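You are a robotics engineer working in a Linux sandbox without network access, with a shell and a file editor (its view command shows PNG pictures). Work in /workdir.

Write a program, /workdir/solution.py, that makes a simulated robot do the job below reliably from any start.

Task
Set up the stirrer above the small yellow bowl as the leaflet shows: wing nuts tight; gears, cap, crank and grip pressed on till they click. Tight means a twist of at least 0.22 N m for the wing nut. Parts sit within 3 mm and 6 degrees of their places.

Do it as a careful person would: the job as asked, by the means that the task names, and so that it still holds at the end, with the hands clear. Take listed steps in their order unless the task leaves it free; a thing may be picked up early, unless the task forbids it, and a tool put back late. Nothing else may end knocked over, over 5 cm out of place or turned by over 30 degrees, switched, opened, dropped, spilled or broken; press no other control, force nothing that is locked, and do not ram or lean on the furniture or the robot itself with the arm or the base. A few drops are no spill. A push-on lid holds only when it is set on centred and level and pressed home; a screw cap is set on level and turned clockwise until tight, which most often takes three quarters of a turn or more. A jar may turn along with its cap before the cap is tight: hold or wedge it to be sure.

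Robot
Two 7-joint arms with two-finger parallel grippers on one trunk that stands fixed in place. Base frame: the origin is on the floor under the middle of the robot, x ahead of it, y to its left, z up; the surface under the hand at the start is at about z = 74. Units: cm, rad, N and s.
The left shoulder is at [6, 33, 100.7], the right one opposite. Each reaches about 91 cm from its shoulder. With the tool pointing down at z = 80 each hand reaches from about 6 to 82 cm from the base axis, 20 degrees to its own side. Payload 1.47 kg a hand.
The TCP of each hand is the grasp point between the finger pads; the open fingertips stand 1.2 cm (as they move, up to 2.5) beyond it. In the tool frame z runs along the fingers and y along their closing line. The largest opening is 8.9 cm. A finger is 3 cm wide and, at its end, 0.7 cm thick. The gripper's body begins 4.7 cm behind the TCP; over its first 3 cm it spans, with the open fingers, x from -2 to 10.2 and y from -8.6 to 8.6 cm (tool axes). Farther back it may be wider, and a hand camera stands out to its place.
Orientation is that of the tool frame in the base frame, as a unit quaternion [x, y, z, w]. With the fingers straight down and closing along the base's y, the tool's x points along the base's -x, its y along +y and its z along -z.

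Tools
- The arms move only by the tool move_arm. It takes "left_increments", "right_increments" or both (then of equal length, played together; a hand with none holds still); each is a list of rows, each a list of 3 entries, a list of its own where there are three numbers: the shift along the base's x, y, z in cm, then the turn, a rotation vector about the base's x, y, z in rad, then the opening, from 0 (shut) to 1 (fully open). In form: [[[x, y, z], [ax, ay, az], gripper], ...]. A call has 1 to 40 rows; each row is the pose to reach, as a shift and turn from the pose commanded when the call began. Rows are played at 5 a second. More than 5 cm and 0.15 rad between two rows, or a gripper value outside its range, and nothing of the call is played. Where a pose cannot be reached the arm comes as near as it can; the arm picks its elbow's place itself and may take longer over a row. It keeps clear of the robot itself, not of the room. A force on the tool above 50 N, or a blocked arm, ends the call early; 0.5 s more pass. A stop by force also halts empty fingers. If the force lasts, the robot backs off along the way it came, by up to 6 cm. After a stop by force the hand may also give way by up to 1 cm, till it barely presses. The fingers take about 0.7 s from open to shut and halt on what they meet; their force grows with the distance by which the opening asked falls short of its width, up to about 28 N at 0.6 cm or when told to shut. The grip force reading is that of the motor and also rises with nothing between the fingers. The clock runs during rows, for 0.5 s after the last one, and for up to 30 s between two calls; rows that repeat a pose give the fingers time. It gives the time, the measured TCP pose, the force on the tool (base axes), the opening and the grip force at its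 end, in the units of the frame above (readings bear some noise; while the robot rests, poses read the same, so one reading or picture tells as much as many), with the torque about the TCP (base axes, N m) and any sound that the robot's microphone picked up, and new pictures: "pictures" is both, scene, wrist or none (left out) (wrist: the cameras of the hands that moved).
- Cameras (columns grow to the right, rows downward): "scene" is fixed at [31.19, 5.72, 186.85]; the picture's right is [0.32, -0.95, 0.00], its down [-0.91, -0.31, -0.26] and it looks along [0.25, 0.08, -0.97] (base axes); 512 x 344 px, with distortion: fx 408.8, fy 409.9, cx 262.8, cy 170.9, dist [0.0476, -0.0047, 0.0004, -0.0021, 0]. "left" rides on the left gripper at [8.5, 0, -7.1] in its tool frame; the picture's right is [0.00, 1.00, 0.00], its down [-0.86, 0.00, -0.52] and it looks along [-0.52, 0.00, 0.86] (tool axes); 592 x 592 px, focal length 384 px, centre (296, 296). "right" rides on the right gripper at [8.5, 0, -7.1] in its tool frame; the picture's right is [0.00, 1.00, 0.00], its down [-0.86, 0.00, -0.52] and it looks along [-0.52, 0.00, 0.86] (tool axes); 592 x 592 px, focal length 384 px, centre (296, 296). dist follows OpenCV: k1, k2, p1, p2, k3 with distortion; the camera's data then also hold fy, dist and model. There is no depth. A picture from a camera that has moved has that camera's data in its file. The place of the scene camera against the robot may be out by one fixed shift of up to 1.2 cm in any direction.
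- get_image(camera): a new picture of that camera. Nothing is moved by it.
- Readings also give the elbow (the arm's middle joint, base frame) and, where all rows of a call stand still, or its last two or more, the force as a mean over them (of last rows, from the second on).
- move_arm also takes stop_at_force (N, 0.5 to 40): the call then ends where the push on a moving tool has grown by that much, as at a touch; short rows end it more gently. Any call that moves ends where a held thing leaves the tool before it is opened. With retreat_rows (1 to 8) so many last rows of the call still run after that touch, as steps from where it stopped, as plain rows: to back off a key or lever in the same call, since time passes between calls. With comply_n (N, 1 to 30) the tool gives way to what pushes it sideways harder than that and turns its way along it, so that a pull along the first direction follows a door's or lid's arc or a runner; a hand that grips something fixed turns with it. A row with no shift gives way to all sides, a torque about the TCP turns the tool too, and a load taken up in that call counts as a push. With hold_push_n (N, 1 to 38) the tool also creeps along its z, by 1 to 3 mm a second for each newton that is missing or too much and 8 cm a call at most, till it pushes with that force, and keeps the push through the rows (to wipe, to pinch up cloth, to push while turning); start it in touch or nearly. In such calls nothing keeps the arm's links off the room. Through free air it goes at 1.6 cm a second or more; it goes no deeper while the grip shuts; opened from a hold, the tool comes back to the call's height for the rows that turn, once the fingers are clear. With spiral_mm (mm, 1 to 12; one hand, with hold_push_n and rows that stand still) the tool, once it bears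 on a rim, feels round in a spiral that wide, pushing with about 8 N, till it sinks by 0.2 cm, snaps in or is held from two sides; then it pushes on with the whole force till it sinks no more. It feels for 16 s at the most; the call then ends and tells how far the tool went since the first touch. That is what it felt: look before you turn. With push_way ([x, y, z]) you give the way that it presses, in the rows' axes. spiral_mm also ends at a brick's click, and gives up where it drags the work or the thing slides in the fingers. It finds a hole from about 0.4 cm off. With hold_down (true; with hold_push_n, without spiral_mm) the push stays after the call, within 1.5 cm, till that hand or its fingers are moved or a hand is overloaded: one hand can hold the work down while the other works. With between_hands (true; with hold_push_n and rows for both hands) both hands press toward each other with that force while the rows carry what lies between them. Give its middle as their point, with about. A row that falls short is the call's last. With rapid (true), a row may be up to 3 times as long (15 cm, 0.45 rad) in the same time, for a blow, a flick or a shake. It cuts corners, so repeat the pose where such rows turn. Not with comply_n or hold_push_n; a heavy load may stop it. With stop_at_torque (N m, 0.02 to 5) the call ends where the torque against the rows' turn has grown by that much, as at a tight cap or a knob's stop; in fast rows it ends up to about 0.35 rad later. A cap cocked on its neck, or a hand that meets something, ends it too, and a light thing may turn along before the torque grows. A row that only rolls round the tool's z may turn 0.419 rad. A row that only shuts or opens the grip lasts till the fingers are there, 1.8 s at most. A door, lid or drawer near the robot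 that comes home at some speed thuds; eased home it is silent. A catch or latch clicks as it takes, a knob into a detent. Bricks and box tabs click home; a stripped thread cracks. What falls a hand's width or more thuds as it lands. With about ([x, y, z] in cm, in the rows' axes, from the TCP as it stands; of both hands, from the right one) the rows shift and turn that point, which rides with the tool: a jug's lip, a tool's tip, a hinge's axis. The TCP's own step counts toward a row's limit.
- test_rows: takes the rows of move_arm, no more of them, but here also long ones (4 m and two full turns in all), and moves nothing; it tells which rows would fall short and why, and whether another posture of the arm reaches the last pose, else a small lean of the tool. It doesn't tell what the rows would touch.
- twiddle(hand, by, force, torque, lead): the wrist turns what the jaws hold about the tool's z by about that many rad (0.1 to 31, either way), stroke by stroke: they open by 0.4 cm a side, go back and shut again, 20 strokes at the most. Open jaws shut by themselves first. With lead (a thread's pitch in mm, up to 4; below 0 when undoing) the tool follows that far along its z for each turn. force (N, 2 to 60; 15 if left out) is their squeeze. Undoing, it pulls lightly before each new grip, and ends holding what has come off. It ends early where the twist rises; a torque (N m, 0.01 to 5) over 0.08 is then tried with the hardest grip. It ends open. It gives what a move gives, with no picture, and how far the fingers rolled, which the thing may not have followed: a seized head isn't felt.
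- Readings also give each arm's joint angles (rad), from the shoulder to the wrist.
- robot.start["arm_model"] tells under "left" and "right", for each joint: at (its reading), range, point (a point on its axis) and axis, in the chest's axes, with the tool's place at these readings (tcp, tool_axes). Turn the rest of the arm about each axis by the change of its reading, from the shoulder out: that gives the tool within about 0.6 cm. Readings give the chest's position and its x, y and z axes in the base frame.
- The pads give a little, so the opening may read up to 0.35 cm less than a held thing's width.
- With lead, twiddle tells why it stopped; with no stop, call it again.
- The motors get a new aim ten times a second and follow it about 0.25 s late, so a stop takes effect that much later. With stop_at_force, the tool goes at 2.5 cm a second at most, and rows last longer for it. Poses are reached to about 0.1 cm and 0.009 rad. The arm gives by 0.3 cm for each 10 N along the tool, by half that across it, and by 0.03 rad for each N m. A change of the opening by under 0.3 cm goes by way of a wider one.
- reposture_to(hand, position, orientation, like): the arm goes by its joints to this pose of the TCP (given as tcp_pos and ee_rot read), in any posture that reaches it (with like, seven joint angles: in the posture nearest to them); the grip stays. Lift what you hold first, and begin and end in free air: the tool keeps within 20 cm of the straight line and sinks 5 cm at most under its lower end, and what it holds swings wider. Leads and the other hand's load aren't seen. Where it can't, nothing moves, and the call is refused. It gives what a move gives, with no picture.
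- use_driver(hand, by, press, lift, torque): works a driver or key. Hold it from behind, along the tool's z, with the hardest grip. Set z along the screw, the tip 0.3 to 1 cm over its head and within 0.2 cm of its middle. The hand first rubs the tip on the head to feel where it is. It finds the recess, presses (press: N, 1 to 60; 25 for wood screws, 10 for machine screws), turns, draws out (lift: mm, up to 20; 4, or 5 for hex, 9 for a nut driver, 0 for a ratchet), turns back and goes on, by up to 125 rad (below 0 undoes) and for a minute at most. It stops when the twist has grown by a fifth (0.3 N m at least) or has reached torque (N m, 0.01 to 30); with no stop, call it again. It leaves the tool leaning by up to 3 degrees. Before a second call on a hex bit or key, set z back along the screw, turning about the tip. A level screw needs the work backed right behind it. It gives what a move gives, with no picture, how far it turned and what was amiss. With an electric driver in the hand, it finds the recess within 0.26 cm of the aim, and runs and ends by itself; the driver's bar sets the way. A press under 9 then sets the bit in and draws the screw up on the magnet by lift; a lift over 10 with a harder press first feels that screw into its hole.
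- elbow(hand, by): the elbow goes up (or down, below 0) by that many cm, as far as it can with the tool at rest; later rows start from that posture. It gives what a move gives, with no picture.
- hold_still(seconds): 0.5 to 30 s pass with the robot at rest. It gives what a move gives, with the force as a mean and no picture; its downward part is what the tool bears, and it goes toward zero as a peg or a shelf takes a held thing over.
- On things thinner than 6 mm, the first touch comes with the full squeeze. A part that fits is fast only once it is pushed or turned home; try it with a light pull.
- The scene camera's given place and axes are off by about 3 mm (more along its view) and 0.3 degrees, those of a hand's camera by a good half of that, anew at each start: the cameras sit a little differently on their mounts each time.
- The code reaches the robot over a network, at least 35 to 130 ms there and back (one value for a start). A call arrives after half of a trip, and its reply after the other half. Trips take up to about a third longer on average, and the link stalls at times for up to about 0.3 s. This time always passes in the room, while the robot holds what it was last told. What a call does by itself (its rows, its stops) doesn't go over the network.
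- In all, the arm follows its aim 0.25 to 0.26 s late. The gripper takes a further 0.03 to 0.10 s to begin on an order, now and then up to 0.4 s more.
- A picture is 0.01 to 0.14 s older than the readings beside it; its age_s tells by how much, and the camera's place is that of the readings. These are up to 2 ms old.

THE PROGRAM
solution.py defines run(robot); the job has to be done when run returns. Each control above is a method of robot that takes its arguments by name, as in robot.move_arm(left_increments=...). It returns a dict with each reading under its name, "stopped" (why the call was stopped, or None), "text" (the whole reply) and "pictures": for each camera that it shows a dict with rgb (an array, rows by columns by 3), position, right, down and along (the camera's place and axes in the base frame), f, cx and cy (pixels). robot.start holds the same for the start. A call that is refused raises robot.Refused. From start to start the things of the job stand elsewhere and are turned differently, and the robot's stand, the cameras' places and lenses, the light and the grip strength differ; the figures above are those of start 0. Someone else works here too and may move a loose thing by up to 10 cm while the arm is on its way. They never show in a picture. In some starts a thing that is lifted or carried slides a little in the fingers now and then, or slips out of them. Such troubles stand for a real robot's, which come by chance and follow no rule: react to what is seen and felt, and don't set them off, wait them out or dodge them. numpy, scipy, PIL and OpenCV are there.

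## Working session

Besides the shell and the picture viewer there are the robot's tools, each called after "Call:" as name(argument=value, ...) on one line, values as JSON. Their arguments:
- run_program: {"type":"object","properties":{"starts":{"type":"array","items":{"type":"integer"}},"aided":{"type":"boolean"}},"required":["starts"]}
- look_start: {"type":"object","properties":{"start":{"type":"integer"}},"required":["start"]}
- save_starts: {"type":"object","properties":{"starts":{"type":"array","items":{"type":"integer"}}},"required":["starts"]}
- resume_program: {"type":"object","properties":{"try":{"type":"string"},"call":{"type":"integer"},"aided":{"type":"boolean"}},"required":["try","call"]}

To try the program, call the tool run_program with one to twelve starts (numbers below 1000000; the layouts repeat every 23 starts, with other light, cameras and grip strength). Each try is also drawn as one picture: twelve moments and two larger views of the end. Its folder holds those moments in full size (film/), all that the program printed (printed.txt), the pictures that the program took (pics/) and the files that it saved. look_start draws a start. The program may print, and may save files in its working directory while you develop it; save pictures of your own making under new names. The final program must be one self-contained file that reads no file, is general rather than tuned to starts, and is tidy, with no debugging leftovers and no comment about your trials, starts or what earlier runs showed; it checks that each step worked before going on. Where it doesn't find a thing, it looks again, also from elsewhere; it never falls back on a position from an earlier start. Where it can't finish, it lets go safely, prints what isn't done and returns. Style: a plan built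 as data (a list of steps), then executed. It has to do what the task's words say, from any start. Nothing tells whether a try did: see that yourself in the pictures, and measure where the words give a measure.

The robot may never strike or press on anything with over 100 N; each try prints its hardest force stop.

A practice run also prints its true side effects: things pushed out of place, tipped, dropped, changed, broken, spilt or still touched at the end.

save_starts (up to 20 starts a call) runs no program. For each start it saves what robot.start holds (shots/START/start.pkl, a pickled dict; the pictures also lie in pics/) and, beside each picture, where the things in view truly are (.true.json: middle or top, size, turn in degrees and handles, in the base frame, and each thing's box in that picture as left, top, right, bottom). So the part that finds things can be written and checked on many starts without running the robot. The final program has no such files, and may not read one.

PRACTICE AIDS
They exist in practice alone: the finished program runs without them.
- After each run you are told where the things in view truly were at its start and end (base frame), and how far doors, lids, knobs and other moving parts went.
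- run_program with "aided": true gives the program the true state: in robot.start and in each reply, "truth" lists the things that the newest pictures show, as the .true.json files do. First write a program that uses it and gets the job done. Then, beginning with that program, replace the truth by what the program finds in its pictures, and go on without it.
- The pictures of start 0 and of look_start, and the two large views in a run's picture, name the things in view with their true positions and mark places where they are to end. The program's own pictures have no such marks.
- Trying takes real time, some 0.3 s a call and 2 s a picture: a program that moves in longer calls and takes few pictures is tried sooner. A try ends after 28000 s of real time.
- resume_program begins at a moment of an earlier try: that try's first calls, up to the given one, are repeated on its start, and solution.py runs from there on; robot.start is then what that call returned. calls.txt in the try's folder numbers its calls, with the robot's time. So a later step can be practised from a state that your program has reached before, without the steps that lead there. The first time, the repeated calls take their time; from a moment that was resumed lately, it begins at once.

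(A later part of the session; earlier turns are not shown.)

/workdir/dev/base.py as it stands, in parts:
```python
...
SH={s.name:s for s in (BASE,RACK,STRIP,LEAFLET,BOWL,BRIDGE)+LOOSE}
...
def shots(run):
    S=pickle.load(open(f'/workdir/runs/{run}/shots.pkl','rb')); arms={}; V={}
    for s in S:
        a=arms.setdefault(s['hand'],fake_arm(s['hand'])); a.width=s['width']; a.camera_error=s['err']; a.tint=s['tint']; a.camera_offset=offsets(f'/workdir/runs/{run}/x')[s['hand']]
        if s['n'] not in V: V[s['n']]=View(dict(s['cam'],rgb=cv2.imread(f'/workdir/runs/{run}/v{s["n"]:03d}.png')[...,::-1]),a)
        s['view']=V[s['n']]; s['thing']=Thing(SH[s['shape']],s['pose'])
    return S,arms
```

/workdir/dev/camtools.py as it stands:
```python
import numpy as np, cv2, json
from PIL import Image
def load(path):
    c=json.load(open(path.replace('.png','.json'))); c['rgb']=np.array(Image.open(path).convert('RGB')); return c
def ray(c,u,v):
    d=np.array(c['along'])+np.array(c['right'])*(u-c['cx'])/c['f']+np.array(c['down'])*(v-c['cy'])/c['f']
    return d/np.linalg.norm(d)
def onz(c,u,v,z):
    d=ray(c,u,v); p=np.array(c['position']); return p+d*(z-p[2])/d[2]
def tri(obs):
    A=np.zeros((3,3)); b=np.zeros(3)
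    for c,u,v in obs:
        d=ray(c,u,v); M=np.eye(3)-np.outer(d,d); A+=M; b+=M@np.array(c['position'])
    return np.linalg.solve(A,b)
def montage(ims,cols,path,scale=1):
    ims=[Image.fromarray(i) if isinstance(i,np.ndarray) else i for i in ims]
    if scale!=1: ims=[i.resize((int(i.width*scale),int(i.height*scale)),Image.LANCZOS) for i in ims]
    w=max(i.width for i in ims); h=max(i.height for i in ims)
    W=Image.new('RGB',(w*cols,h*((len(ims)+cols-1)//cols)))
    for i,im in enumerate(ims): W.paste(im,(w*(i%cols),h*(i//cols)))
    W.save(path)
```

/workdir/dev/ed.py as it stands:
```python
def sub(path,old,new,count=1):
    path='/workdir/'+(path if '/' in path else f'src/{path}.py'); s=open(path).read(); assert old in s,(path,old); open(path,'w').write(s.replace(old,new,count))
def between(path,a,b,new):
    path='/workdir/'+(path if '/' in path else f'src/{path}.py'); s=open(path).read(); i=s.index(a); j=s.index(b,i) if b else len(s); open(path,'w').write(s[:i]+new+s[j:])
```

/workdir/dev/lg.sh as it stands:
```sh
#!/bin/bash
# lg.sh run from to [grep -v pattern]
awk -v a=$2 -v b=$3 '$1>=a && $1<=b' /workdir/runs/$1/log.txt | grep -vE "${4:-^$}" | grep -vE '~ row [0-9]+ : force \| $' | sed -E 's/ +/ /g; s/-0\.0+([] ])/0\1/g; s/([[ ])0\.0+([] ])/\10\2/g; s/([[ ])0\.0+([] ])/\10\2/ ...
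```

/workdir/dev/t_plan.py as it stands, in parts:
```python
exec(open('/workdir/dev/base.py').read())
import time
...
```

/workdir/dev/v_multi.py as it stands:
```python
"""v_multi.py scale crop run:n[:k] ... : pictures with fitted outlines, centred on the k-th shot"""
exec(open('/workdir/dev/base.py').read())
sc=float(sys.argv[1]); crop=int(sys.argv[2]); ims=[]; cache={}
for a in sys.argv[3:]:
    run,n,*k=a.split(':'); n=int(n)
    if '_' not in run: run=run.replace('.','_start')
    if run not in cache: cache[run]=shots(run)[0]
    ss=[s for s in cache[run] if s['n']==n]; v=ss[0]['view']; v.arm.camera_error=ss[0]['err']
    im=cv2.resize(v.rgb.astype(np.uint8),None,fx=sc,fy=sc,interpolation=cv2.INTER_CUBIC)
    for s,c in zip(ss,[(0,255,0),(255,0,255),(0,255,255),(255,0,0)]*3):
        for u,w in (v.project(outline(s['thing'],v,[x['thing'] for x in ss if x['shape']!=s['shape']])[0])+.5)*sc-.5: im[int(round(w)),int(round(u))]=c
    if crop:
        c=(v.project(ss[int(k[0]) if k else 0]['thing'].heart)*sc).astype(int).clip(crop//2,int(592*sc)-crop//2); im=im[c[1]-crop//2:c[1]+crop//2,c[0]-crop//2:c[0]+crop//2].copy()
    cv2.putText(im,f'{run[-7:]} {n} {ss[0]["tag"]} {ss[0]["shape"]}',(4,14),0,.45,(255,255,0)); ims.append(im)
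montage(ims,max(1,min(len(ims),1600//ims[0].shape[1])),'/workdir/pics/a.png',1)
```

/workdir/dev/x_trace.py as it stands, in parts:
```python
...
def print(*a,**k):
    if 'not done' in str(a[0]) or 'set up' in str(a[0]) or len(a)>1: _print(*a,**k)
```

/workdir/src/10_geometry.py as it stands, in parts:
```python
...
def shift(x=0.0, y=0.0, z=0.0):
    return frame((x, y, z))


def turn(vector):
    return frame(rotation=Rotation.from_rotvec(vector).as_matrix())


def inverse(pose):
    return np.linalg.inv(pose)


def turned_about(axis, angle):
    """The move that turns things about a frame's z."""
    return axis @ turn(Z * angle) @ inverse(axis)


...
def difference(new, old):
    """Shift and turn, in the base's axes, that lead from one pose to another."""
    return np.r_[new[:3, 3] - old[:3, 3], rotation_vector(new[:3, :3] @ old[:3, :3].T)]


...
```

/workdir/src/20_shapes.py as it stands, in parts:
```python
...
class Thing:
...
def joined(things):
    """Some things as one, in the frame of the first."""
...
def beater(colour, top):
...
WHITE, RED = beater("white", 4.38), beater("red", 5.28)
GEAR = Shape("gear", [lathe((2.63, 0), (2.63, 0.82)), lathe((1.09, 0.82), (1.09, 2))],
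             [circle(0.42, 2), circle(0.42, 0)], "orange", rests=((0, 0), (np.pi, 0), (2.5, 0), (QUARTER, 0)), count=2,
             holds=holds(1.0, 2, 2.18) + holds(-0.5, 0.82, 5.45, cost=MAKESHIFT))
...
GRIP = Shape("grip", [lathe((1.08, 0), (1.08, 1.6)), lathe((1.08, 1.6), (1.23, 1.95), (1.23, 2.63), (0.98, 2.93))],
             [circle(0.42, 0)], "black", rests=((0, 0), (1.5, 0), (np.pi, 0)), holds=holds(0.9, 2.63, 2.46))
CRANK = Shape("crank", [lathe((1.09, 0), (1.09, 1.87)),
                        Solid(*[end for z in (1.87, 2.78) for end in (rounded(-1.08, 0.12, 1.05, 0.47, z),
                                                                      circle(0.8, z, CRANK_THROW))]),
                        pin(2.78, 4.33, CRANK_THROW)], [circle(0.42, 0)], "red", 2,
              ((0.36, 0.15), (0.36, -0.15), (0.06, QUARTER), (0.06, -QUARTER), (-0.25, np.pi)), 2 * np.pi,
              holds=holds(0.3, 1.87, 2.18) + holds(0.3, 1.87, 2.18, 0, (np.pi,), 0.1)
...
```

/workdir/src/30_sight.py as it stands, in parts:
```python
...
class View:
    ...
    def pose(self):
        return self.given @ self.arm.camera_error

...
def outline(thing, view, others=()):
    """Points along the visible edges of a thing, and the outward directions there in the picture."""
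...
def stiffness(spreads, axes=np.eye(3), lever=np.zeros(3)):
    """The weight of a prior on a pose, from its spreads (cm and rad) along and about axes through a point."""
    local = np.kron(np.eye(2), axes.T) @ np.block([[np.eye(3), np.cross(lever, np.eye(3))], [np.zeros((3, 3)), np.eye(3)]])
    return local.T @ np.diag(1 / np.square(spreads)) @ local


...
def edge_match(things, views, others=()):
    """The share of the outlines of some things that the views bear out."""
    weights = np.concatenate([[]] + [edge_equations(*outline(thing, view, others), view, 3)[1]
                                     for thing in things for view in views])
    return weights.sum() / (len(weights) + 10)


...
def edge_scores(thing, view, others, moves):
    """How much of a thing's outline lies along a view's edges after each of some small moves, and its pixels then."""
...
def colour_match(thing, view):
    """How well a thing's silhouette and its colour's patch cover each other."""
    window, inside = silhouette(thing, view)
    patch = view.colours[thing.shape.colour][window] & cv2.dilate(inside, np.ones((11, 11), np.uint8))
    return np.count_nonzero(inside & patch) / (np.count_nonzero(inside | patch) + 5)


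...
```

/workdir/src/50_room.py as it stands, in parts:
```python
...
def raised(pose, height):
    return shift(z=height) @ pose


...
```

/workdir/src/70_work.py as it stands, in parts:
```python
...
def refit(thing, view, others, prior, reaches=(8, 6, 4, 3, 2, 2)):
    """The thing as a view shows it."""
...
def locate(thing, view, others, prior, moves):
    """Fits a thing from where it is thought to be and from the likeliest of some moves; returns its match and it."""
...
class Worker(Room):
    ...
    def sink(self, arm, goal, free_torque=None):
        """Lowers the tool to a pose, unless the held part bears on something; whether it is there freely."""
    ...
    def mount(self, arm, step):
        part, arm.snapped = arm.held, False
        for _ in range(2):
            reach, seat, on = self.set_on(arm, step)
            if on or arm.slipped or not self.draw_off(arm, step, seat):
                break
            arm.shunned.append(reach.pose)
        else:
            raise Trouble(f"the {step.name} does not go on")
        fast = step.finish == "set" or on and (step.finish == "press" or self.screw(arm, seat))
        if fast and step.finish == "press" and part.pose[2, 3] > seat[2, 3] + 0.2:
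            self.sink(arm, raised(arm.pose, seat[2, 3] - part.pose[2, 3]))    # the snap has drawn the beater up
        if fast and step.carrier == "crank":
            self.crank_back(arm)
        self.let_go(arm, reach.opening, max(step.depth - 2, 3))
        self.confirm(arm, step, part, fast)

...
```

View /workdir/pics/a.png

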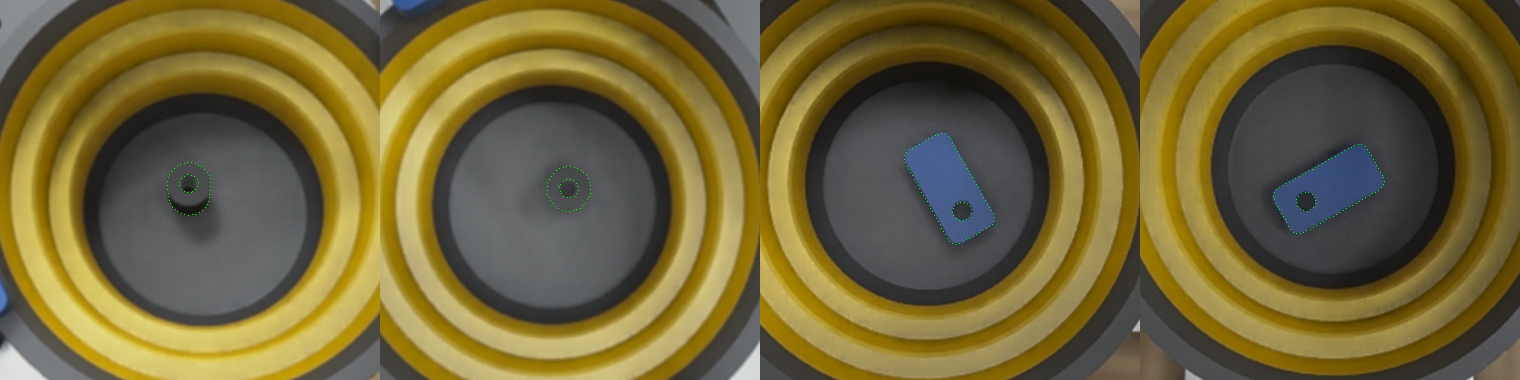

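```bash
cd /workdir; export OMP_NUM_THREADS=1 OPENBLAS_NUM_THREADS=1; TQ=1 dev/lg.sh 029_start139 990 1031 'stirrer' | cut -c1-120; for r in runs/029*; do awk '/== cp13/{p=1} /== cp14/{p=0} p' $r/log.txt | grep -E "sunk|pressed" | sed -E 's/.*(sunk|pressed ..) gear d\[[^ ]* [^ ]* ([^]]*)\].*F(\[[^]]*\]).*/\2 \3/' | tr '\n' ' '; echo; done; python dev/v_multi.py 1.3 380 029.139:50 029.144:56 029.139:68 029.139:69 029.139:72:1 029.139:73:1 029.139:74 029.139:78
```

```text
991 sunk gear d[.03 .01 .12][-.2 .3 .5] w 2.17 F[0 .5 .7] T[.01 0 .01]
993 sunk gear d[.08 .02 0][-.3 -.3 0] w 2.17 F[-.2 -.1 -1.1] T[-.01 0 .01]
995 ~ row 6 : force | heard: snap
995 sunk gear d[0 .02 .57][0 0 0] w 2.17 F[-.5 .5 -1.5] T[-.03 .04 0]
998 T white beater [62.7, 24.9, 84.4] 34.0 0
998 T beater gear [62.7, 24.9, 90.3] -142.0 0
998 mounted gear d[.09 .07 .06][.1 .4 0] edge .38 col .83 #65
998 carrier tips d[.14 .02 0][0 0 0] edge .35 #65
998 == cp13 call 514 right gear
998 route .1 gear left True hold 0 cost .04 steep 0 open 4.2 at [47.3 15.8 74.0]
1003 hover gear d[-.06 .01 0][0 0 0] edge .37 col .57 #66
1009 closed gear w 2.03 F[.1 .3 -.1] T[0 .02 -.02]
1009 anchor gear d[.04 .01 0][0 0 0] edge .38 col .38 #67
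1014 T beater gear [62.9, 19.6, 101.7] 102.0 0
1014 held gear d[-.01 .01 -.01][0 0 0] edge .42 col .38 #68
1014 carrier tips d[.09 -.03 0][0 0 0] edge .40 #68
1020 above gear d[.04 0 -.01][.4 0 -.3] w 2.03 F[.4 .5 -.4] T[.03 .02 -.03]
1022 sunk gear d[.09 0 -.01][0 -.2 .3] w 2.03 F[.1 -.7 -.3] T[.03 .01 -.01]
1024 sunk gear d[.01 -.05 -.07][.1 .4 -.2] w 2.03 F[-.1 .2 -.1] T[-.01 -.04 0]
1026 ~ row 5 : force | heard: snap
1026 sunk gear d[.03 -.01 .60][.1 0 -.1] w 2.03 F[-.6 -.2 -1.1] T[-.01 -.01 .03]
1030 T red beater [63.1, 19.3, 84.9] 21.0 0
1030 T white beater [63.3, 24.8, 85.0] 16.0 14
1030 T beater gear [63.1, 19.3, 90.3] 75.0 0
1030 T beater gear [61.9, 25.0, 90.8] -160.0 14
1030 mounted gear d[.05 -.05 .04][0 .3 0] edge .36 col .81 #69
1030 carrier tips d[.11 -.05 0][0 0 0] edge .42 #69
1030 == cp14 call 536 cap
1030 route .3 cap left True hold 0 cost .26 steep 0 open 3.6 at [34.6 -25.6 74.0]
-0.01 [0.1 -0.7 -0.3] -0.07 [-0.1 0.2 -0.1] 0.60 [-0.6 -0.2 -1.1] 
-0.08 [0.3 0.0 0.6] -0.02 [-0.9 -0.5 -0.5] 0.64 [0.1 -0.6 0.9] 
0.00 [0.3 -0.8 0.1] -0.02 [-0.5 0.2 -0.7] 0.64 [-0.3 0.0 0.4] 
-0.13 [0.4 0.3 0.0] -0.06 [-0.4 0.0 0.0] 0.56 [0.4 0.3 0.3] 
-0.02 [0.1 -0.3 -0.2] -0.04 [-0.2 0.9 -0.5] 0.61 [0.2 -0.2 -0.2] 
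0.27 [-0.5 -1.1 2.1] 0.27 [0.4 0.0 1.0] -0.06 [-0.2 -0.1 0.4] 0.04 [0.3 0.6 0.0] 0.59 [0.0 -0.1 0.1] 
0.03 [-0.4 0.1 -0.6] -0.01 [0.2 0.0 -0.1] 0.65 [-1.1 0.1 -0.7] 
-0.03 [0.1 0.4 -0.5] -0.00 [0.2 -0.8 -0.3] 0.63 [-0.3 0.0 -0.8] 
```

View /workdir/pics/a.png

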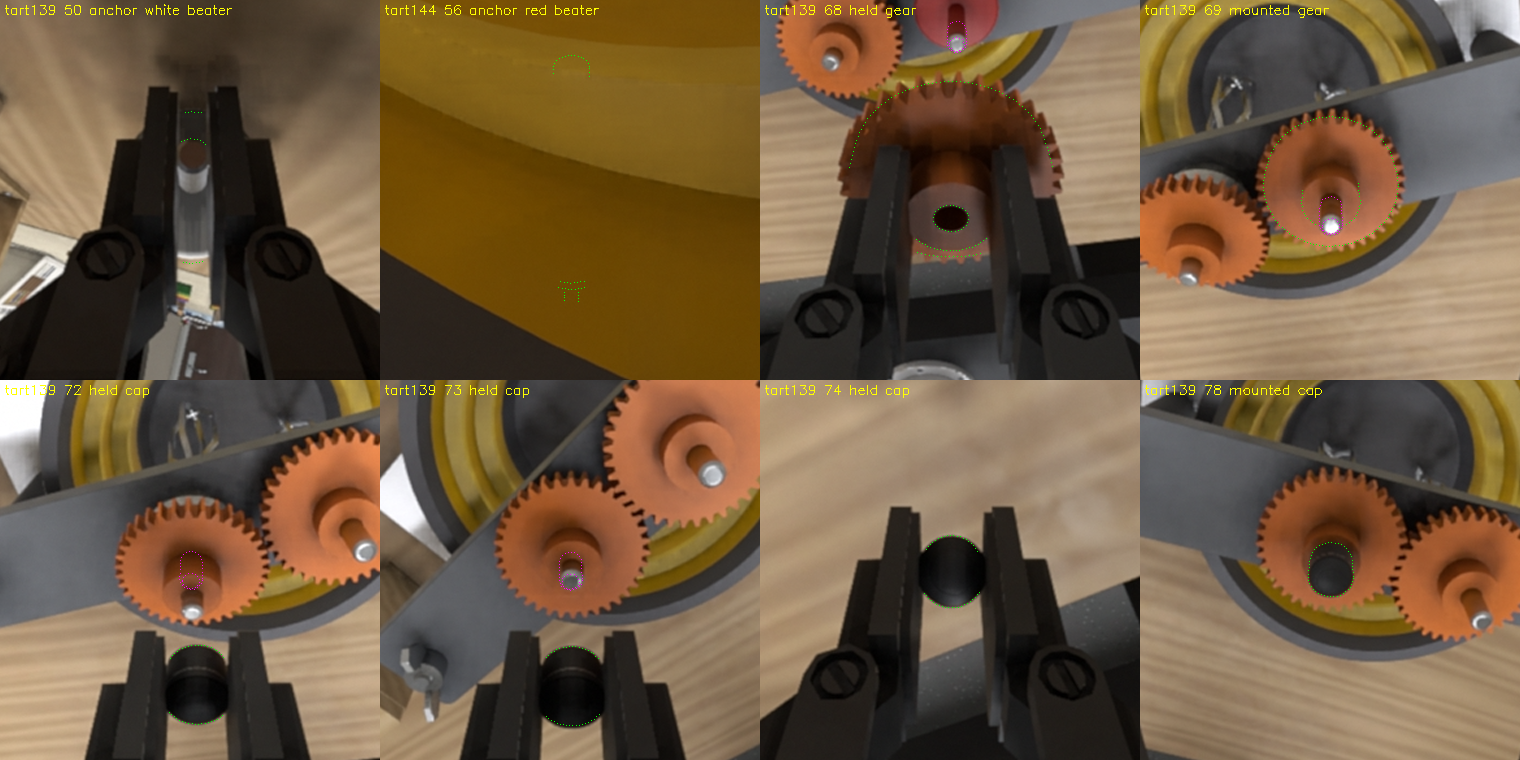

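```bash
cd /workdir; export OMP_NUM_THREADS=1 OPENBLAS_NUM_THREADS=1; cat > /tmp/e6.py <<'E'
from ed import *
sub('70_work','''        if fast and step.finish == "press" and part.pose[2, 3] > seat[2, 3] + 0.2:
            self.sink(arm, raised(arm.pose, seat[2, 3] - part.pose[2, 3]))    # the snap has drawn the beater up
''','')
E
PYTHONPATH=dev python /tmp/e6.py; grep -n "def shots" -A16 dev/base.py | cut -c1-220; cat > dev/t_lean.py <<'E'
exec(open('/workdir/dev/base.py').read())
def leans(beater):
    for yaw in np.arange(16)*np.pi/8:
        edge=beater.pose@turn(Z*yaw)@shift(x=1.96)
        yield edge@turn(Y*0.25)@inverse(edge)
out=[]
for run in sys.argv[1:]:
    S=shots(run)[0]; done=set(); s=run[4:]+':'
    for sh in S:
        if sh['tag']!='mounted' or sh['shape'] not in('gear','cap','crank','grip') or sh['n'] in done: continue
        done.add(sh['n']); v=sh['view']; v.arm.camera_error=sh['err']; v.arm.tint=sh['tint']
        T=[Thing(SH[n],p) for n,p in sh['things']]
        for b in [t for t in T if t.shape in (WHITE,RED)]:
            g=[t for t in T if t.shape is GEAR and np.linalg.norm(t.heart-b.pose[:3,3])<3]
            if not g: continue
            g=g[0]; O=[t for t in T if t is not g and np.linalg.norm((t.pose-b.pose)[:2,3])>1]
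            n=len(outline(g,v,O)[0])
            def m(p):
                t=refit(Thing(GEAR,p),v,O,stiffness((0.07,0.07,0.03,0.02,0.02,0.01)),(4,3,2)); return edge_match([t],[v],O),colour_match(t,v)
            up=m(g.pose); L=[m(l@g.pose) for l in leans(b)]; k=int(np.argmax([e*c for e,c in L]))
            d=np.sqrt(L[k][0]*L[k][1])-np.sqrt(up[0]*up[1]); out.append((d,run,sh['n'],b.shape.name,n,np.round(up,2),np.round(L[k],2),k))
out.sort(key=lambda o:-o[0])
for o in out[:14]: print('%.2f'%o[0],*o[1:])
print(len(out),np.percentile([o[0] for o in out],[10,50,90]),np.percentile([o[4] for o in out],[1,5,10,50]))
E
timeout 570 python dev/t_lean.py $(cd runs; ls -d 029_* 028_start122 028_start94 028_start115 028_start128 025_start99 025_start102)
```

```text
73:def shots(run):
74-    S=pickle.load(open(f'/workdir/runs/{run}/shots.pkl','rb')); arms={}; V={}
75-    for s in S:
76-        a=arms.setdefault(s['hand'],fake_arm(s['hand'])); a.width=s['width']; a.camera_error=s['err']; a.tint=s['tint']; a.camera_offset=offsets(f'/workdir/runs/{run}/x')[s['hand']]
77-        if s['n'] not in V: V[s['n']]=View(dict(s['cam'],rgb=cv2.imread(f'/workdir/runs/{run}/v{s["n"]:03d}.png')[...,::-1]),a)
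78-        s['view']=V[s['n']]; s['thing']=Thing(SH[s['shape']],s['pose'])
79-    return S,arms
0.19 029_start139 69 white beater 178 [0.1  0.63] [0.24 0.8 ] 4
0.12 029_start150 77 white beater 163 [0.16 0.77] [0.29 0.78] 7
0.10 028_start115 83 white beater 142 [0.19 0.74] [0.31 0.73] 7
0.10 029_start150 65 white beater 185 [0.21 0.6 ] [0.33 0.63] 12
0.09 028_start122 64 white beater 159 [0.19 0.83] [0.28 0.84] 10
0.09 029_start144 80 white beater 160 [0.18 0.72] [0.27 0.72] 9
0.09 028_start122 72 red beater 162 [0.16 0.6 ] [0.21 0.72] 7
0.08 029_start139 86 white beater 160 [0.26 0.78] [0.36 0.79] 8
0.06 029_start143 102 white beater 136 [0.23 0.7 ] [0.31 0.7 ] 9
0.06 029_start147 74 red beater 209 [0.15 0.79] [0.21 0.77] 7
0.06 029_start149 78 red beater 166 [0.17 0.67] [0.24 0.67] 1
0.05 025_start102 60 white beater 187 [0.3  0.52] [0.35 0.56] 11
0.05 025_start99 68 white beater 177 [0.26 0.58] [0.3  0.62] 11
0.05 029_start139 82 white beater 222 [0.11 0.79] [0.16 0.74] 7
126 [-0.218 -0.067  0.049] [131.75 143.5  153.5  183.  ]
```

```bash
cd /workdir; export OMP_NUM_THREADS=1 OPENBLAS_NUM_THREADS=1; cat > dev/t_lean.py <<'E'
exec(open('/workdir/dev/base.py').read())
def leans(beater,turns):
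    for yaw in np.arange(16)*np.pi/8:
        edge=beater.pose@turn(Z*yaw)@shift(x=1.96)
        for a in turns:
            for t in (0.2,0.3):
                yield edge@turn(Y*t)@inverse(edge)@turned_about(beater.pose,a)
out=[]
for run in sys.argv[1:]:
    S=shots(run)[0]; done=set(); s=run[4:]+':'
    for sh in S:
        if sh['tag'] not in('mounted','held') or sh['shape'] not in('gear','cap','crank','grip') or sh['n'] in done: continue
        done.add(sh['n']); v=sh['view']; v.arm.camera_error=sh['err']; v.arm.tint=sh['tint']
        last=[x for x in S if x['n']==sh['n']][-1]
        T=[Thing(SH[n],p) for n,p in last['things']]
        for b in [t for t in T if t.shape in (WHITE,RED)]:
            st=[t for t in T if t is not b and t.pose[2,3]>b.pose[2,3]+1 and t.pose[2,3]<b.pose[2,3]+7 and (np.linalg.norm((t.pose-b.pose)[:2,3])<1 or t.shape is GRIP and b.shape is RED)]
            if not st or b.pose[2,3]<85: continue
            whole=joined([b]+st); O=[t for t in T if t is not b and t not in st]
            n=len(outline(whole,v,O)[0])
            if n<60: continue
            turns=np.arange(-.5,.51,.1) if any(t.shape is CRANK for t in st) else (0,)
            pr=stiffness((0.07,0.07,0.03,0.02,0.02,0.1))
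            up,ut=locate(whole,v,O,pr,np.array([turned_about(b.pose,a) for a in turns]))
            M=np.array(list(leans(b,turns))); sc,_=edge_scores(whole,v,O,M)
            F=[refit(Thing(whole.shape,M[k]@whole.pose),v,O,pr,(6,4,3,2)) for k in np.argsort(-sc)[:3]]
            e=[edge_match([t],[v],O) for t in F]; k=int(np.argmax(e))
            out.append((e[k]-up,run,sh['n'],sh['tag'],b.shape.name,n,len(st),round(up,2),round(e[k],2),np.degrees(difference(F[k].pose,b.pose)[3:]).round()))
out.sort(key=lambda o:-o[0])
for o in out[:26]: print('%.2f'%o[0],*o[1:])
print(len(out),np.percentile([o[0] for o in out],[10,50,90]),np.percentile([o[5] for o in out],[1,5,10,50]),np.percentile([o[7] for o in out],[1,5,10,50]))
E
timeout 570 python dev/t_lean.py $(cd runs; ls -d 029_* 028_start122 028_start94 028_start115 028_start128 025_start99 025_start102)
```

```text
0.36 028_start122 85 held red beater 143 2 0.14 0.5 [ 15.  -8. -19.]
0.30 028_start122 90 held red beater 205 2 0.1 0.4 [ 14.  -8. -20.]
0.30 028_start122 80 held red beater 235 2 0.12 0.42 [ 15.  -9. -19.]
0.30 028_start122 81 held red beater 253 2 0.11 0.41 [ 16.  -9. -19.]
0.30 028_start122 76 held red beater 172 2 0.15 0.45 [ 15.  -9. -19.]
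0.30 028_start122 72 mounted red beater 235 2 0.24 0.54 [ 15.  -3. -16.]
0.25 028_start122 75 held red beater 214 2 0.13 0.38 [ 10.  -5. -14.]
0.20 028_start122 97 held red beater 284 2 0.18 0.38 [16. -7.  2.]
0.16 029_start139 72 held white beater 202 1 0.11 0.27 [  0. -12.  -1.]
0.15 028_start122 96 held red beater 194 2 0.19 0.34 [ 13. -12.   7.]
0.14 028_start122 92 held red beater 203 2 0.23 0.37 [16. -7.  6.]
0.14 029_start139 69 mounted white beater 183 1 0.1 0.24 [  2. -10.   2.]
0.09 029_start139 81 held red beater 192 1 0.15 0.24 [-11.  -2.   4.]
0.08 028_start122 102 mounted white beater 141 2 0.26 0.34 [-9. -5.  2.]
0.08 028_start122 101 held white beater 157 2 0.24 0.31 [-9. -5.  1.]
0.05 028_start122 86 held red beater 163 2 0.11 0.15 [ 7. 16.  6.]
0.02 029_start147 80 held red beater 180 1 0.27 0.29 [-11.  -1.  -1.]
0.01 028_start115 83 mounted white beater 137 2 0.32 0.33 [11. -2.  4.]
0.01 029_start139 78 mounted red beater 186 1 0.24 0.25 [-9.  7.  2.]
-0.00 029_start139 77 held red beater 191 1 0.26 0.25 [-13.  10.   1.]
-0.00 028_start122 63 held white beater 140 1 0.24 0.24 [8. 9. 0.]
-0.01 028_start122 67 held white beater 195 1 0.3 0.29 [-0. 13. -3.]
-0.01 028_start122 64 mounted white beater 162 1 0.28 0.28 [8. 9. 0.]
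-0.01 029_start144 79 held white beater 157 2 0.32 0.31 [14.  9.  2.]
-0.01 029_start147 73 held red beater 228 1 0.26 0.24 [ 3. 13.  4.]
-0.02 028_start122 91 held red beater 221 2 0.13 0.11 [-12.   0.  -1.]
251 [-0.347 -0.189 -0.017] [101. 124. 140. 196.] [0.11 0.2  0.26 0.45]
```

```bash
cd /workdir; ls; wc -l src/*.py; cat src/00_head.py src/10_geometry.py
```

```text
dev
pics
runs
shots
solution.py
src
src_old1
src_old2
src_old3
src_old4
src_old5
src_old6
src_old7
src_old8
start0
    12 src/00_head.py
   140 src/10_geometry.py
   214 src/20_shapes.py
   517 src/30_sight.py
   191 src/40_arm.py
   282 src/50_room.py
   211 src/60_grasps.py
   744 src/70_work.py
    33 src/80_plan.py
  2344 total
"""Sets up the bowl stirrer as its leaflet shows."""

import functools
import itertools
import math
from dataclasses import dataclass, field

import cv2
import numpy as np
from scipy.spatial import ConvexHull, cKDTree
from scipy.spatial.transform import Rotation

# ---------------------------------------------------------------- geometry

X, Y, Z = np.eye(3)
TABLE = 74.0


def unit(vector):
    return np.asarray(vector, float) / np.linalg.norm(vector)


def frame(position=(0, 0, 0), rotation=np.eye(3)):
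    pose = np.eye(4)
    pose[:3, :3], pose[:3, 3] = rotation, position
    return pose


def shift(x=0.0, y=0.0, z=0.0):
    return frame((x, y, z))


def turn(vector):
    return frame(rotation=Rotation.from_rotvec(vector).as_matrix())


def inverse(pose):
    return np.linalg.inv(pose)


def turned_about(axis, angle):
    """The move that turns things about a frame's z."""
    return axis @ turn(Z * angle) @ inverse(axis)


def apply(pose, points):
    return np.asarray(points) @ pose[:3, :3].T + pose[:3, 3]


def rotation_vector(pose):
    return Rotation.from_matrix(pose[:3, :3]).as_rotvec()


def difference(new, old):
    """Shift and turn, in the base's axes, that lead from one pose to another."""
    return np.r_[new[:3, 3] - old[:3, 3], rotation_vector(new[:3, :3] @ old[:3, :3].T)]


def moved(pose, step):
    """The pose after a shift and a turn about its own origin, in the base's axes."""
    return frame(pose[:3, 3] + step[:3], turn(step[3:])[:3, :3] @ pose[:3, :3])


def alike(one, other, margin=1.5):
    """Whether two poses are within a margin in cm, with turns counted at 12 cm."""
    return np.linalg.norm(difference(one, other) * (1, 1, 1, 12, 12, 12)) < margin


def yaw_of(pose):
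    return math.atan2(pose[1, 0], pose[0, 0])


def wrap(angle, period=2 * np.pi):
    return (angle + period / 2) % period - period / 2


def inset(points, borders):
    """How far each point lies within some straight borders, seen from above."""
    return -(np.asarray(points)[..., :2] @ borders[:, :2].T + borders[:, 2]).max(-1)


def circle(radius, z, x=0.0, y=0.0):
    angles = np.linspace(0, 2 * np.pi, 24 if radius < 2 else 60, endpoint=False)
    radius *= 1 + angles[1] ** 2 / 12
    return np.c_[x + radius * np.cos(angles), y + radius * np.sin(angles), np.full_like(angles, z)]


def rounded(x0, x1, half, corner, z):
    """Outline of a rectangle with round corners."""
    angles = np.linspace(0, np.pi / 2, 4)
    centres = [(x1 - corner, half - corner), (x0 + corner, half - corner),
               (x0 + corner, corner - half), (x1 - corner, corner - half)]
    return np.array([(x + corner * np.cos(a + k * np.pi / 2), y + corner * np.sin(a + k * np.pi / 2), z)
                     for k, (x, y) in enumerate(centres) for a in angles])


def corners(xs, ys, zs):
    return np.array(list(itertools.product(xs, ys, zs)), float)


class Solid:
    """The convex hull of some points."""

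    def __init__(self, *groups):
        points = np.vstack(groups)
        hull = ConvexHull(points)
        self.points = points[hull.vertices]
        self.faces = points[hull.simplices]
        self.planes = np.unique(hull.equations.round(5), axis=0)
        self.centre = (points.min(0) + points.max(0)) / 2
        self.radius = np.linalg.norm(points - self.centre, axis=1).max()

    def distance(self, points):
        return (points @ self.planes[:, :3].T + self.planes[:, 3]).max(-1)

    def hides(self, eye, points, margin):
        """Which of the points cannot be seen from the eye."""
        rays = points - eye
        nearest = np.clip(rays @ (self.centre - eye) / (rays ** 2).sum(1), 0, 1)[:, None] * rays + eye
        hidden = np.linalg.norm(nearest - self.centre, axis=1) < self.radius + margin
        if hidden.any():
            outside = self.planes[:, :3] @ eye + self.planes[:, 3] - margin
            rate = rays[hidden] @ self.planes[:, :3].T + 1e-9
            when = -outside / rate
            enter = np.where(rate < 0, when, 0).max(1)
            hidden[hidden] = enter < np.minimum(np.where(rate > 0, when, 1).min(1), 1)
        return hidden

    def surface(self, spacing):
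        """Points spread over the surface."""
        points = []
        for a, b, c in self.faces:
            n = int(max(np.linalg.norm([b - a, c - a, c - b], axis=1)) / spacing) + 1
            i, j = np.nonzero(np.add.outer(np.arange(n + 1), np.arange(n + 1)) <= n)
            points.append(a + np.outer(i / n, b - a) + np.outer(j / n, c - a))
        points = np.vstack(points)
        return points[np.unique((points / spacing).round(), axis=0, return_index=True)[1]]


def lathe(*profile, x=0.0):
    """A solid of revolution from pairs of radius and height."""
    return Solid(*[circle(radius, z, x) for radius, z in profile])


def slab(x0, x1, half, corner, z0, z1):
    return Solid(rounded(x0, x1, half, corner, z0), rounded(x0, x1, half, corner, z1))


def box(xs, ys, zs):
    return Solid(corners(xs, ys, zs))
```

```bash
cd /workdir; cat src/20_shapes.py
```

```text
# ---------------------------------------------------------------- the things

MAKESHIFT, LAST_RESORT = 1.0, 2.5    # the costs of holds that serve only to lay a thing over, and of those it may swing in


@dataclass(eq=False)
class Hold:
    """A line on a thing along which the pads can close on it: z runs up the line and y across it."""

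    pose: np.ndarray
    length: float
    width: float
    cost: float = 0.0


def holds(low, high, width, x=0.0, turns=(0,), cost=0.0):
    return [Hold(shift(x, 0, low) @ turn(Z * angle), high - low, width, cost) for angle in turns]


@dataclass(eq=False)
class Shape:
    """A kind of thing, in its own frame; z is up once it is in its place."""

    name: str
    solids: list                                # convex pieces; the first `painted` bear the colour
    rims: list = field(default_factory=list)    # edges in faces that look along z, or against it if at z = 0
    colour: str = ""
    painted: int = 9
    rests: tuple = ((0, 0),)                    # pitch and roll of the ways in which it may lie
    period: float = 0.0                         # the least turn about z that shows; 0 if it is round
    count: int = 1
    wires: list = field(default_factory=list)   # pieces that take up room but are seen through
    holds: list = field(default_factory=list)
    mouth: np.ndarray = None                    # the opening through which its rims are seen, if it is hollow
    flip: np.ndarray = None                     # the move that turns it over, if it looks the same then
    tips: "Shape" = None                        # the ends of the pins on which it takes other parts
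    floor: tuple = None                         # half length, half width and height of a face on which parts may lie

    def cloud(self):
        return np.vstack([solid.surface(0.5 if solid.radius < 6 else 0.9) for solid in self.solids + self.wires])

    def points(self):
        return np.vstack([solid.points for solid in self.solids + self.wires])

    def heart(self):
        """The middle of the coloured pieces."""
        points = np.vstack([solid.points for solid in self.solids[:self.painted]])
        return (points.min(0) + points.max(0)) / 2

    def radius(self):
        return np.linalg.norm(self.points - self.heart, axis=1).max()

    def through_mouth(self, eye, points):
        """Which points lie within a hollow thing and are seen through its mouth."""
        radius, _, height = self.mouth[0]
        crossing = points + (eye - points) * (height - points[:, 2:]) / (eye[2] - points[:, 2:])
        return (np.linalg.norm(crossing[:, :2], axis=1) < radius) & (self.wires[0].distance(points) < 0.2)


@dataclass(eq=False)
class Thing:
    shape: Shape
    pose: np.ndarray
    carrier: "Thing" = None                     # what it has been mounted on
    merit: float = 0.0                          # how well the pictures in which it was found showed it
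    doubts: int = 0                             # how often it was found again where it had seemed not to be

    @property
    def heart(self):
        return apply(self.pose, self.shape.heart)

    @property
    def cloud(self):
        return apply(self.pose, self.shape.cloud)


def joined(things):
    """Some things as one, in the frame of the first."""
    shape = Shape("whole", [], period=2 * np.pi)
    for thing in things:
        pose = inverse(things[0].pose) @ thing.pose
        shape.solids += [Solid(apply(pose, solid.points)) for solid in thing.shape.solids]
        shape.wires += [Solid(apply(pose, solid.points)) for solid in thing.shape.wires]
        shape.rims += [apply(pose, rim) for rim in thing.shape.rims if thing.shape.mouth is None]
    return Thing(shape, things[0].pose)


QUARTER = np.pi / 2
PLATE_TOP, ROD_TOP, ROD_SPREAD, BEATER_SPREAD, CRANK_THROW = 1.4, 15.4, 12.8, 2.8, 5.0


def pin(low, top, x=0.0):
    return lathe((0.39, low), (0.39, top - 0.1), (0.29, top), x=x)


def tips(top, *xs):
    return Shape("tips", [pin(top - 1.45, top, x) for x in xs], [circle(0.29, top, x) for x in xs])


def turned_over(height):
    return shift(z=height) @ turn(X * np.pi)


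def tube(name, length, grips):
    return Shape(name, [lathe((1.08, 0), (1.08, length))], [circle(0.46, length)], "black",
                 rests=((0, 0), (QUARTER, 0)), count=2, holds=grips, flip=turned_over(length))


def beater(colour, top):
    solids = [lathe((1.96, 0), (1.96, 1.4)), lathe((1.35, -1.4), (1.59, -1.15), (1.59, 0)),
              pin(1.4, top), lathe((0.23, -5.6), (0.23, -1.4))]
    cage = lathe((0.3, -11.1), (1.1, -10.1), (1.3, -7), (0.25, -5.6))
    grips = (holds(1.65, top, 0.78) + holds(0.25, 1.4, 3.96, cost=0.3) + holds(-0.8, 1.4, 3.96, cost=0.2)
             + holds(-5.2, -1.6, 0.55, cost=MAKESHIFT) + holds(-10, -7, 2.3, cost=LAST_RESORT))
    return Shape(colour + " beater", solids, [], colour, 2, ((1.485, 0), (0, 0)), wires=[cage], holds=grips,
                 tips=tips(top, 0))


def wing(side):
    points = [(0.7, 0.25), (1.5, 0.3), (2.1, 1.35), (2.05, 2.15), (1.35, 2.2), (0.7, 1.25)]
    return Solid([(side * x, y, z) for x, z in points for y in (-0.16, 0.16)])


BASE = Shape("base", [slab(-14.92, 14.92, 7.43, 0.75, 0, PLATE_TOP)]
             + [pin(PLATE_TOP, ROD_TOP, x) for x in (-ROD_SPREAD, ROD_SPREAD)],
             [circle(6.85, 1.8), circle(5.98, 1.8)], period=np.pi, tips=tips(ROD_TOP, -ROD_SPREAD, ROD_SPREAD),
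             floor=(14.9, 7.4, PLATE_TOP))
RACK = Shape("rack", [box((-8.2, 8.2), (-2.8, 2.8), zs) for zs in ((11.3, 12.5), (0, 0.5))]
             + [box(xs, (-2.8, 2.8), (0.5, 11.3)) for xs in ((-8.2, -7.2), (7.2, 8.2))],
             [circle(1.73, 12.5, x) for x in (-3.7, 3.7)], period=np.pi)
STRIP = Shape("peg strip", [box((-11, 11), (-2.4, 2.4), (0, 0.8))], period=np.pi,
              wires=[lathe((0.33, 0.8), (0.33, 2.2), x=x) for x in (8, 2.04, -3.48)] + [lathe((0.46, 0.8), (0.46, 2.55), x=-8.28)],
              floor=(11, 2.4, 0.8))
LEAFLET = Shape("leaflet", [box((0, 19), (-21, 21), (0, 0.4)),
                            Solid(corners((0, 0.5), (-21, 21), (0.5,)), corners((15, 15.5), (-21, 21), (26.6,)))],
                period=2 * np.pi)
BOWL = Shape("bowl", [lathe((9.98, 7.5), (9.98, 8.2))], [circle(8.81, 6.95), circle(6.03, 1.83)],
             wires=[lathe((5.6, 0), (6.2, 1.8), (9.1, 7), (9.1, 7.5))], mouth=circle(8.7, 8.2), floor=(5, 5, 0.3),
             holds=[Hold(shift(0, 9.41, 7.77) @ turn(-X * 0.625) @ shift(z=-3.1) @ turn(Z * angle), 3.4, 1.25)
                    for angle in (0, np.pi)])
BOWL.cloud = np.vstack([circle(radius, z) for radius, z in (
    (2, 0.3), (4, 0.3), (5.6, 0), (6.1, 1.8), (6.8, 3.1), (7.5, 4.4), (8.2, 5.7), (8.9, 7), (8.9, 8.2), (10, 7.5), (10, 8.2))])
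BRIDGE = Shape("bridge", [slab(-14.47, 14.47, 2.58, 0.57, 0, 1.2)],
               [circle(radius, 1.2, side * x) for radius, x in ((1.67, BEATER_SPREAD), (0.48, ROD_SPREAD))
                for side in (1, -1)], period=np.pi, floor=(14.4, 2.5, 1.2),
               holds=[holds(0.2, 1.2, 5.16, x, cost=0.1 * abs(x) + LAST_RESORT * (abs(x) > 3))[0]
                      for x in (0, 2.8, -2.8, 5.5, -5.5, 8.5, -8.5)])
PILLAR = tube("pillar", 8.15, holds(6.5, 8.15, 2.16) + holds(3.5, 8.15, 2.16, cost=0.1))
SPACER = tube("spacer", 2.2, holds(0.35, 2.2, 2.16))
CLAMP = Shape("rim clamp", [slab(-1.35, 4.01, 1.29, 0.47, 0, 1)], [circle(0.47, 1)], "blue",
              rests=((0, 0), (0, QUARTER)), period=2 * np.pi, count=2, flip=turned_over(1),
              holds=holds(0.22, 1, 2.58, 0.5) + holds(0.22, 1, 2.58, 0.5, (np.pi,), 0.1)
              + holds(0.22, 1, 5.36, 1.33, (QUARTER, -QUARTER), 0.3))
NUT = Shape("wing nut", [lathe((0.89, 0), (0.89, 1.2)), wing(1), wing(-1)], [circle(0.42, 1.2), circle(0.42, 0)], "grey",
            rests=((0, 0), (0, QUARTER), (0.36, QUARTER), (-0.36, QUARTER), (0, 2.2)), period=np.pi, count=2,
            holds=holds(0.3, 1.2, 1.78) + holds(0.9, 2.2, 4.2, 0, (QUARTER,), MAKESHIFT)
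            + holds(1.35, 2.2, 4.2, 0, (QUARTER,), MAKESHIFT + 0.5)
            + holds(0.9, 2.2, 4.05, 0, (QUARTER - 0.36, QUARTER + 0.36), MAKESHIFT + 0.3))
WHITE, RED = beater("white", 4.38), beater("red", 5.28)
GEAR = Shape("gear", [lathe((2.63, 0), (2.63, 0.82)), lathe((1.09, 0.82), (1.09, 2))],
             [circle(0.42, 2), circle(0.42, 0)], "orange", rests=((0, 0), (np.pi, 0), (2.5, 0), (QUARTER, 0)), count=2,
             holds=holds(1.0, 2, 2.18) + holds(-0.5, 0.82, 5.45, cost=MAKESHIFT))
CAP = Shape("cap", [lathe((0.78, 0), (0.78, 1.2), (0.58, 1.38))], [circle(0.42, 0)], "black",
            rests=((0, 0), (QUARTER, 0), (np.pi, 0)), holds=holds(0.25, 1.2, 1.56))
GRIP = Shape("grip", [lathe((1.08, 0), (1.08, 1.6)), lathe((1.08, 1.6), (1.23, 1.95), (1.23, 2.63), (0.98, 2.93))],
             [circle(0.42, 0)], "black", rests=((0, 0), (1.5, 0), (np.pi, 0)), holds=holds(0.9, 2.63, 2.46))
CRANK = Shape("crank", [lathe((1.09, 0), (1.09, 1.87)),
                        Solid(*[end for z in (1.87, 2.78) for end in (rounded(-1.08, 0.12, 1.05, 0.47, z),
                                                                      circle(0.8, z, CRANK_THROW))]),
                        pin(2.78, 4.33, CRANK_THROW)], [circle(0.42, 0)], "red", 2,
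              ((0.36, 0.15), (0.36, -0.15), (0.06, QUARTER), (0.06, -QUARTER), (-0.25, np.pi)), 2 * np.pi,
              holds=holds(0.3, 1.87, 2.18) + holds(0.3, 1.87, 2.18, 0, (np.pi,), 0.1)
              + holds(0.2, 2.8, 6.88, 2.36, (QUARTER, -QUARTER), 0.8)
              + holds(1.6, 2.8, 6.88, 2.36, (QUARTER, -QUARTER), MAKESHIFT + 0.3)
              + holds(3.0, 4.33, 0.78, CRANK_THROW, (0, np.pi), LAST_RESORT),
              tips=tips(4.33, CRANK_THROW))
POST = Shape("arm's foot", [lathe((7, 0), (7, 34))])
LOOSE = (GEAR, CLAMP, CRANK, RED, WHITE, PILLAR, GRIP, SPACER, CAP, NUT)

MOUNT = frame((8.5, 0, -7.12), np.array([[0, -0.856, -0.517], [1, 0, 0], [0, -0.517, 0.856]]))
FULL_WIDTH = 8.88
FINGER_EDGES = np.array([[(1.11, 4.45, 1.09), (-1.09, 4.45, 1.08)], [(-1.51, 4.45, 0.62), (-1.51, 4.45, -2.39)],
                         [(1.59, 5.12, 0.7), (1.59, 5.12, -0.56)], [(1.49, 4.75, 1.04), (1.49, 5.14, 1.04)],
                         [(1.18, 5.52, -0.62), (1.18, 5.53, -2.69)]])


def tip_reach(width):
    """How far the fingertips stand beyond the TCP at an opening."""
    return float(np.interp(width, [0, 2.7, 4.0, 5.3, 7.1, 8.9], [2.48, 2.52, 2.42, 2.26, 1.88, 1.22]))


@functools.lru_cache(maxsize=None)
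def finger_solids(width):
    tip, half = tip_reach(width), width / 2
    knuckle = corners((-1.3, 1.3), np.array([-2, 0]) + 5.75 + 0.33 * width, np.array([-1.3, 0.9]) + tip - 7.7)
    pivot = corners((-1.5, 1.5), (half + 0.3, half + 1.75), (tip - 4.9, tip - 3.5))
    parts = [corners((-1.5, 1.5), (half, half + 0.7), (tip - 1.4, tip)),
             corners((-1.5, 1.5), (half, half + 1.35), (tip - 4.2, tip - 1.3)),
             np.vstack([pivot, knuckle]),
             np.vstack([pivot, corners((-1.5, 1.5), (1.0, 2.6), (-6, -4.7))])]
    return [Solid(points * (1, side, 1)) for points in parts for side in (1, -1)]


HAND_BODY = [Solid(corners((-2.1, 2.1), (-4.6, 4.6), (-4.7,)), corners((-3.1, 3.1), (-5.4, 5.4), (-7,)),
                   corners((-4, 4), (-5.4, 5.4), (-16,))),
             box((-6, -3), (-1.8, 1.8), (-12.8, -8.4)),
             Solid(corners((7.3, 10.6), (-1.6, 1.6), (-9.6, -6.2)), corners((3,), (-1, 1), (-13.2, -11))),
             lathe((4.7, -15), (4.7, -31))]
```

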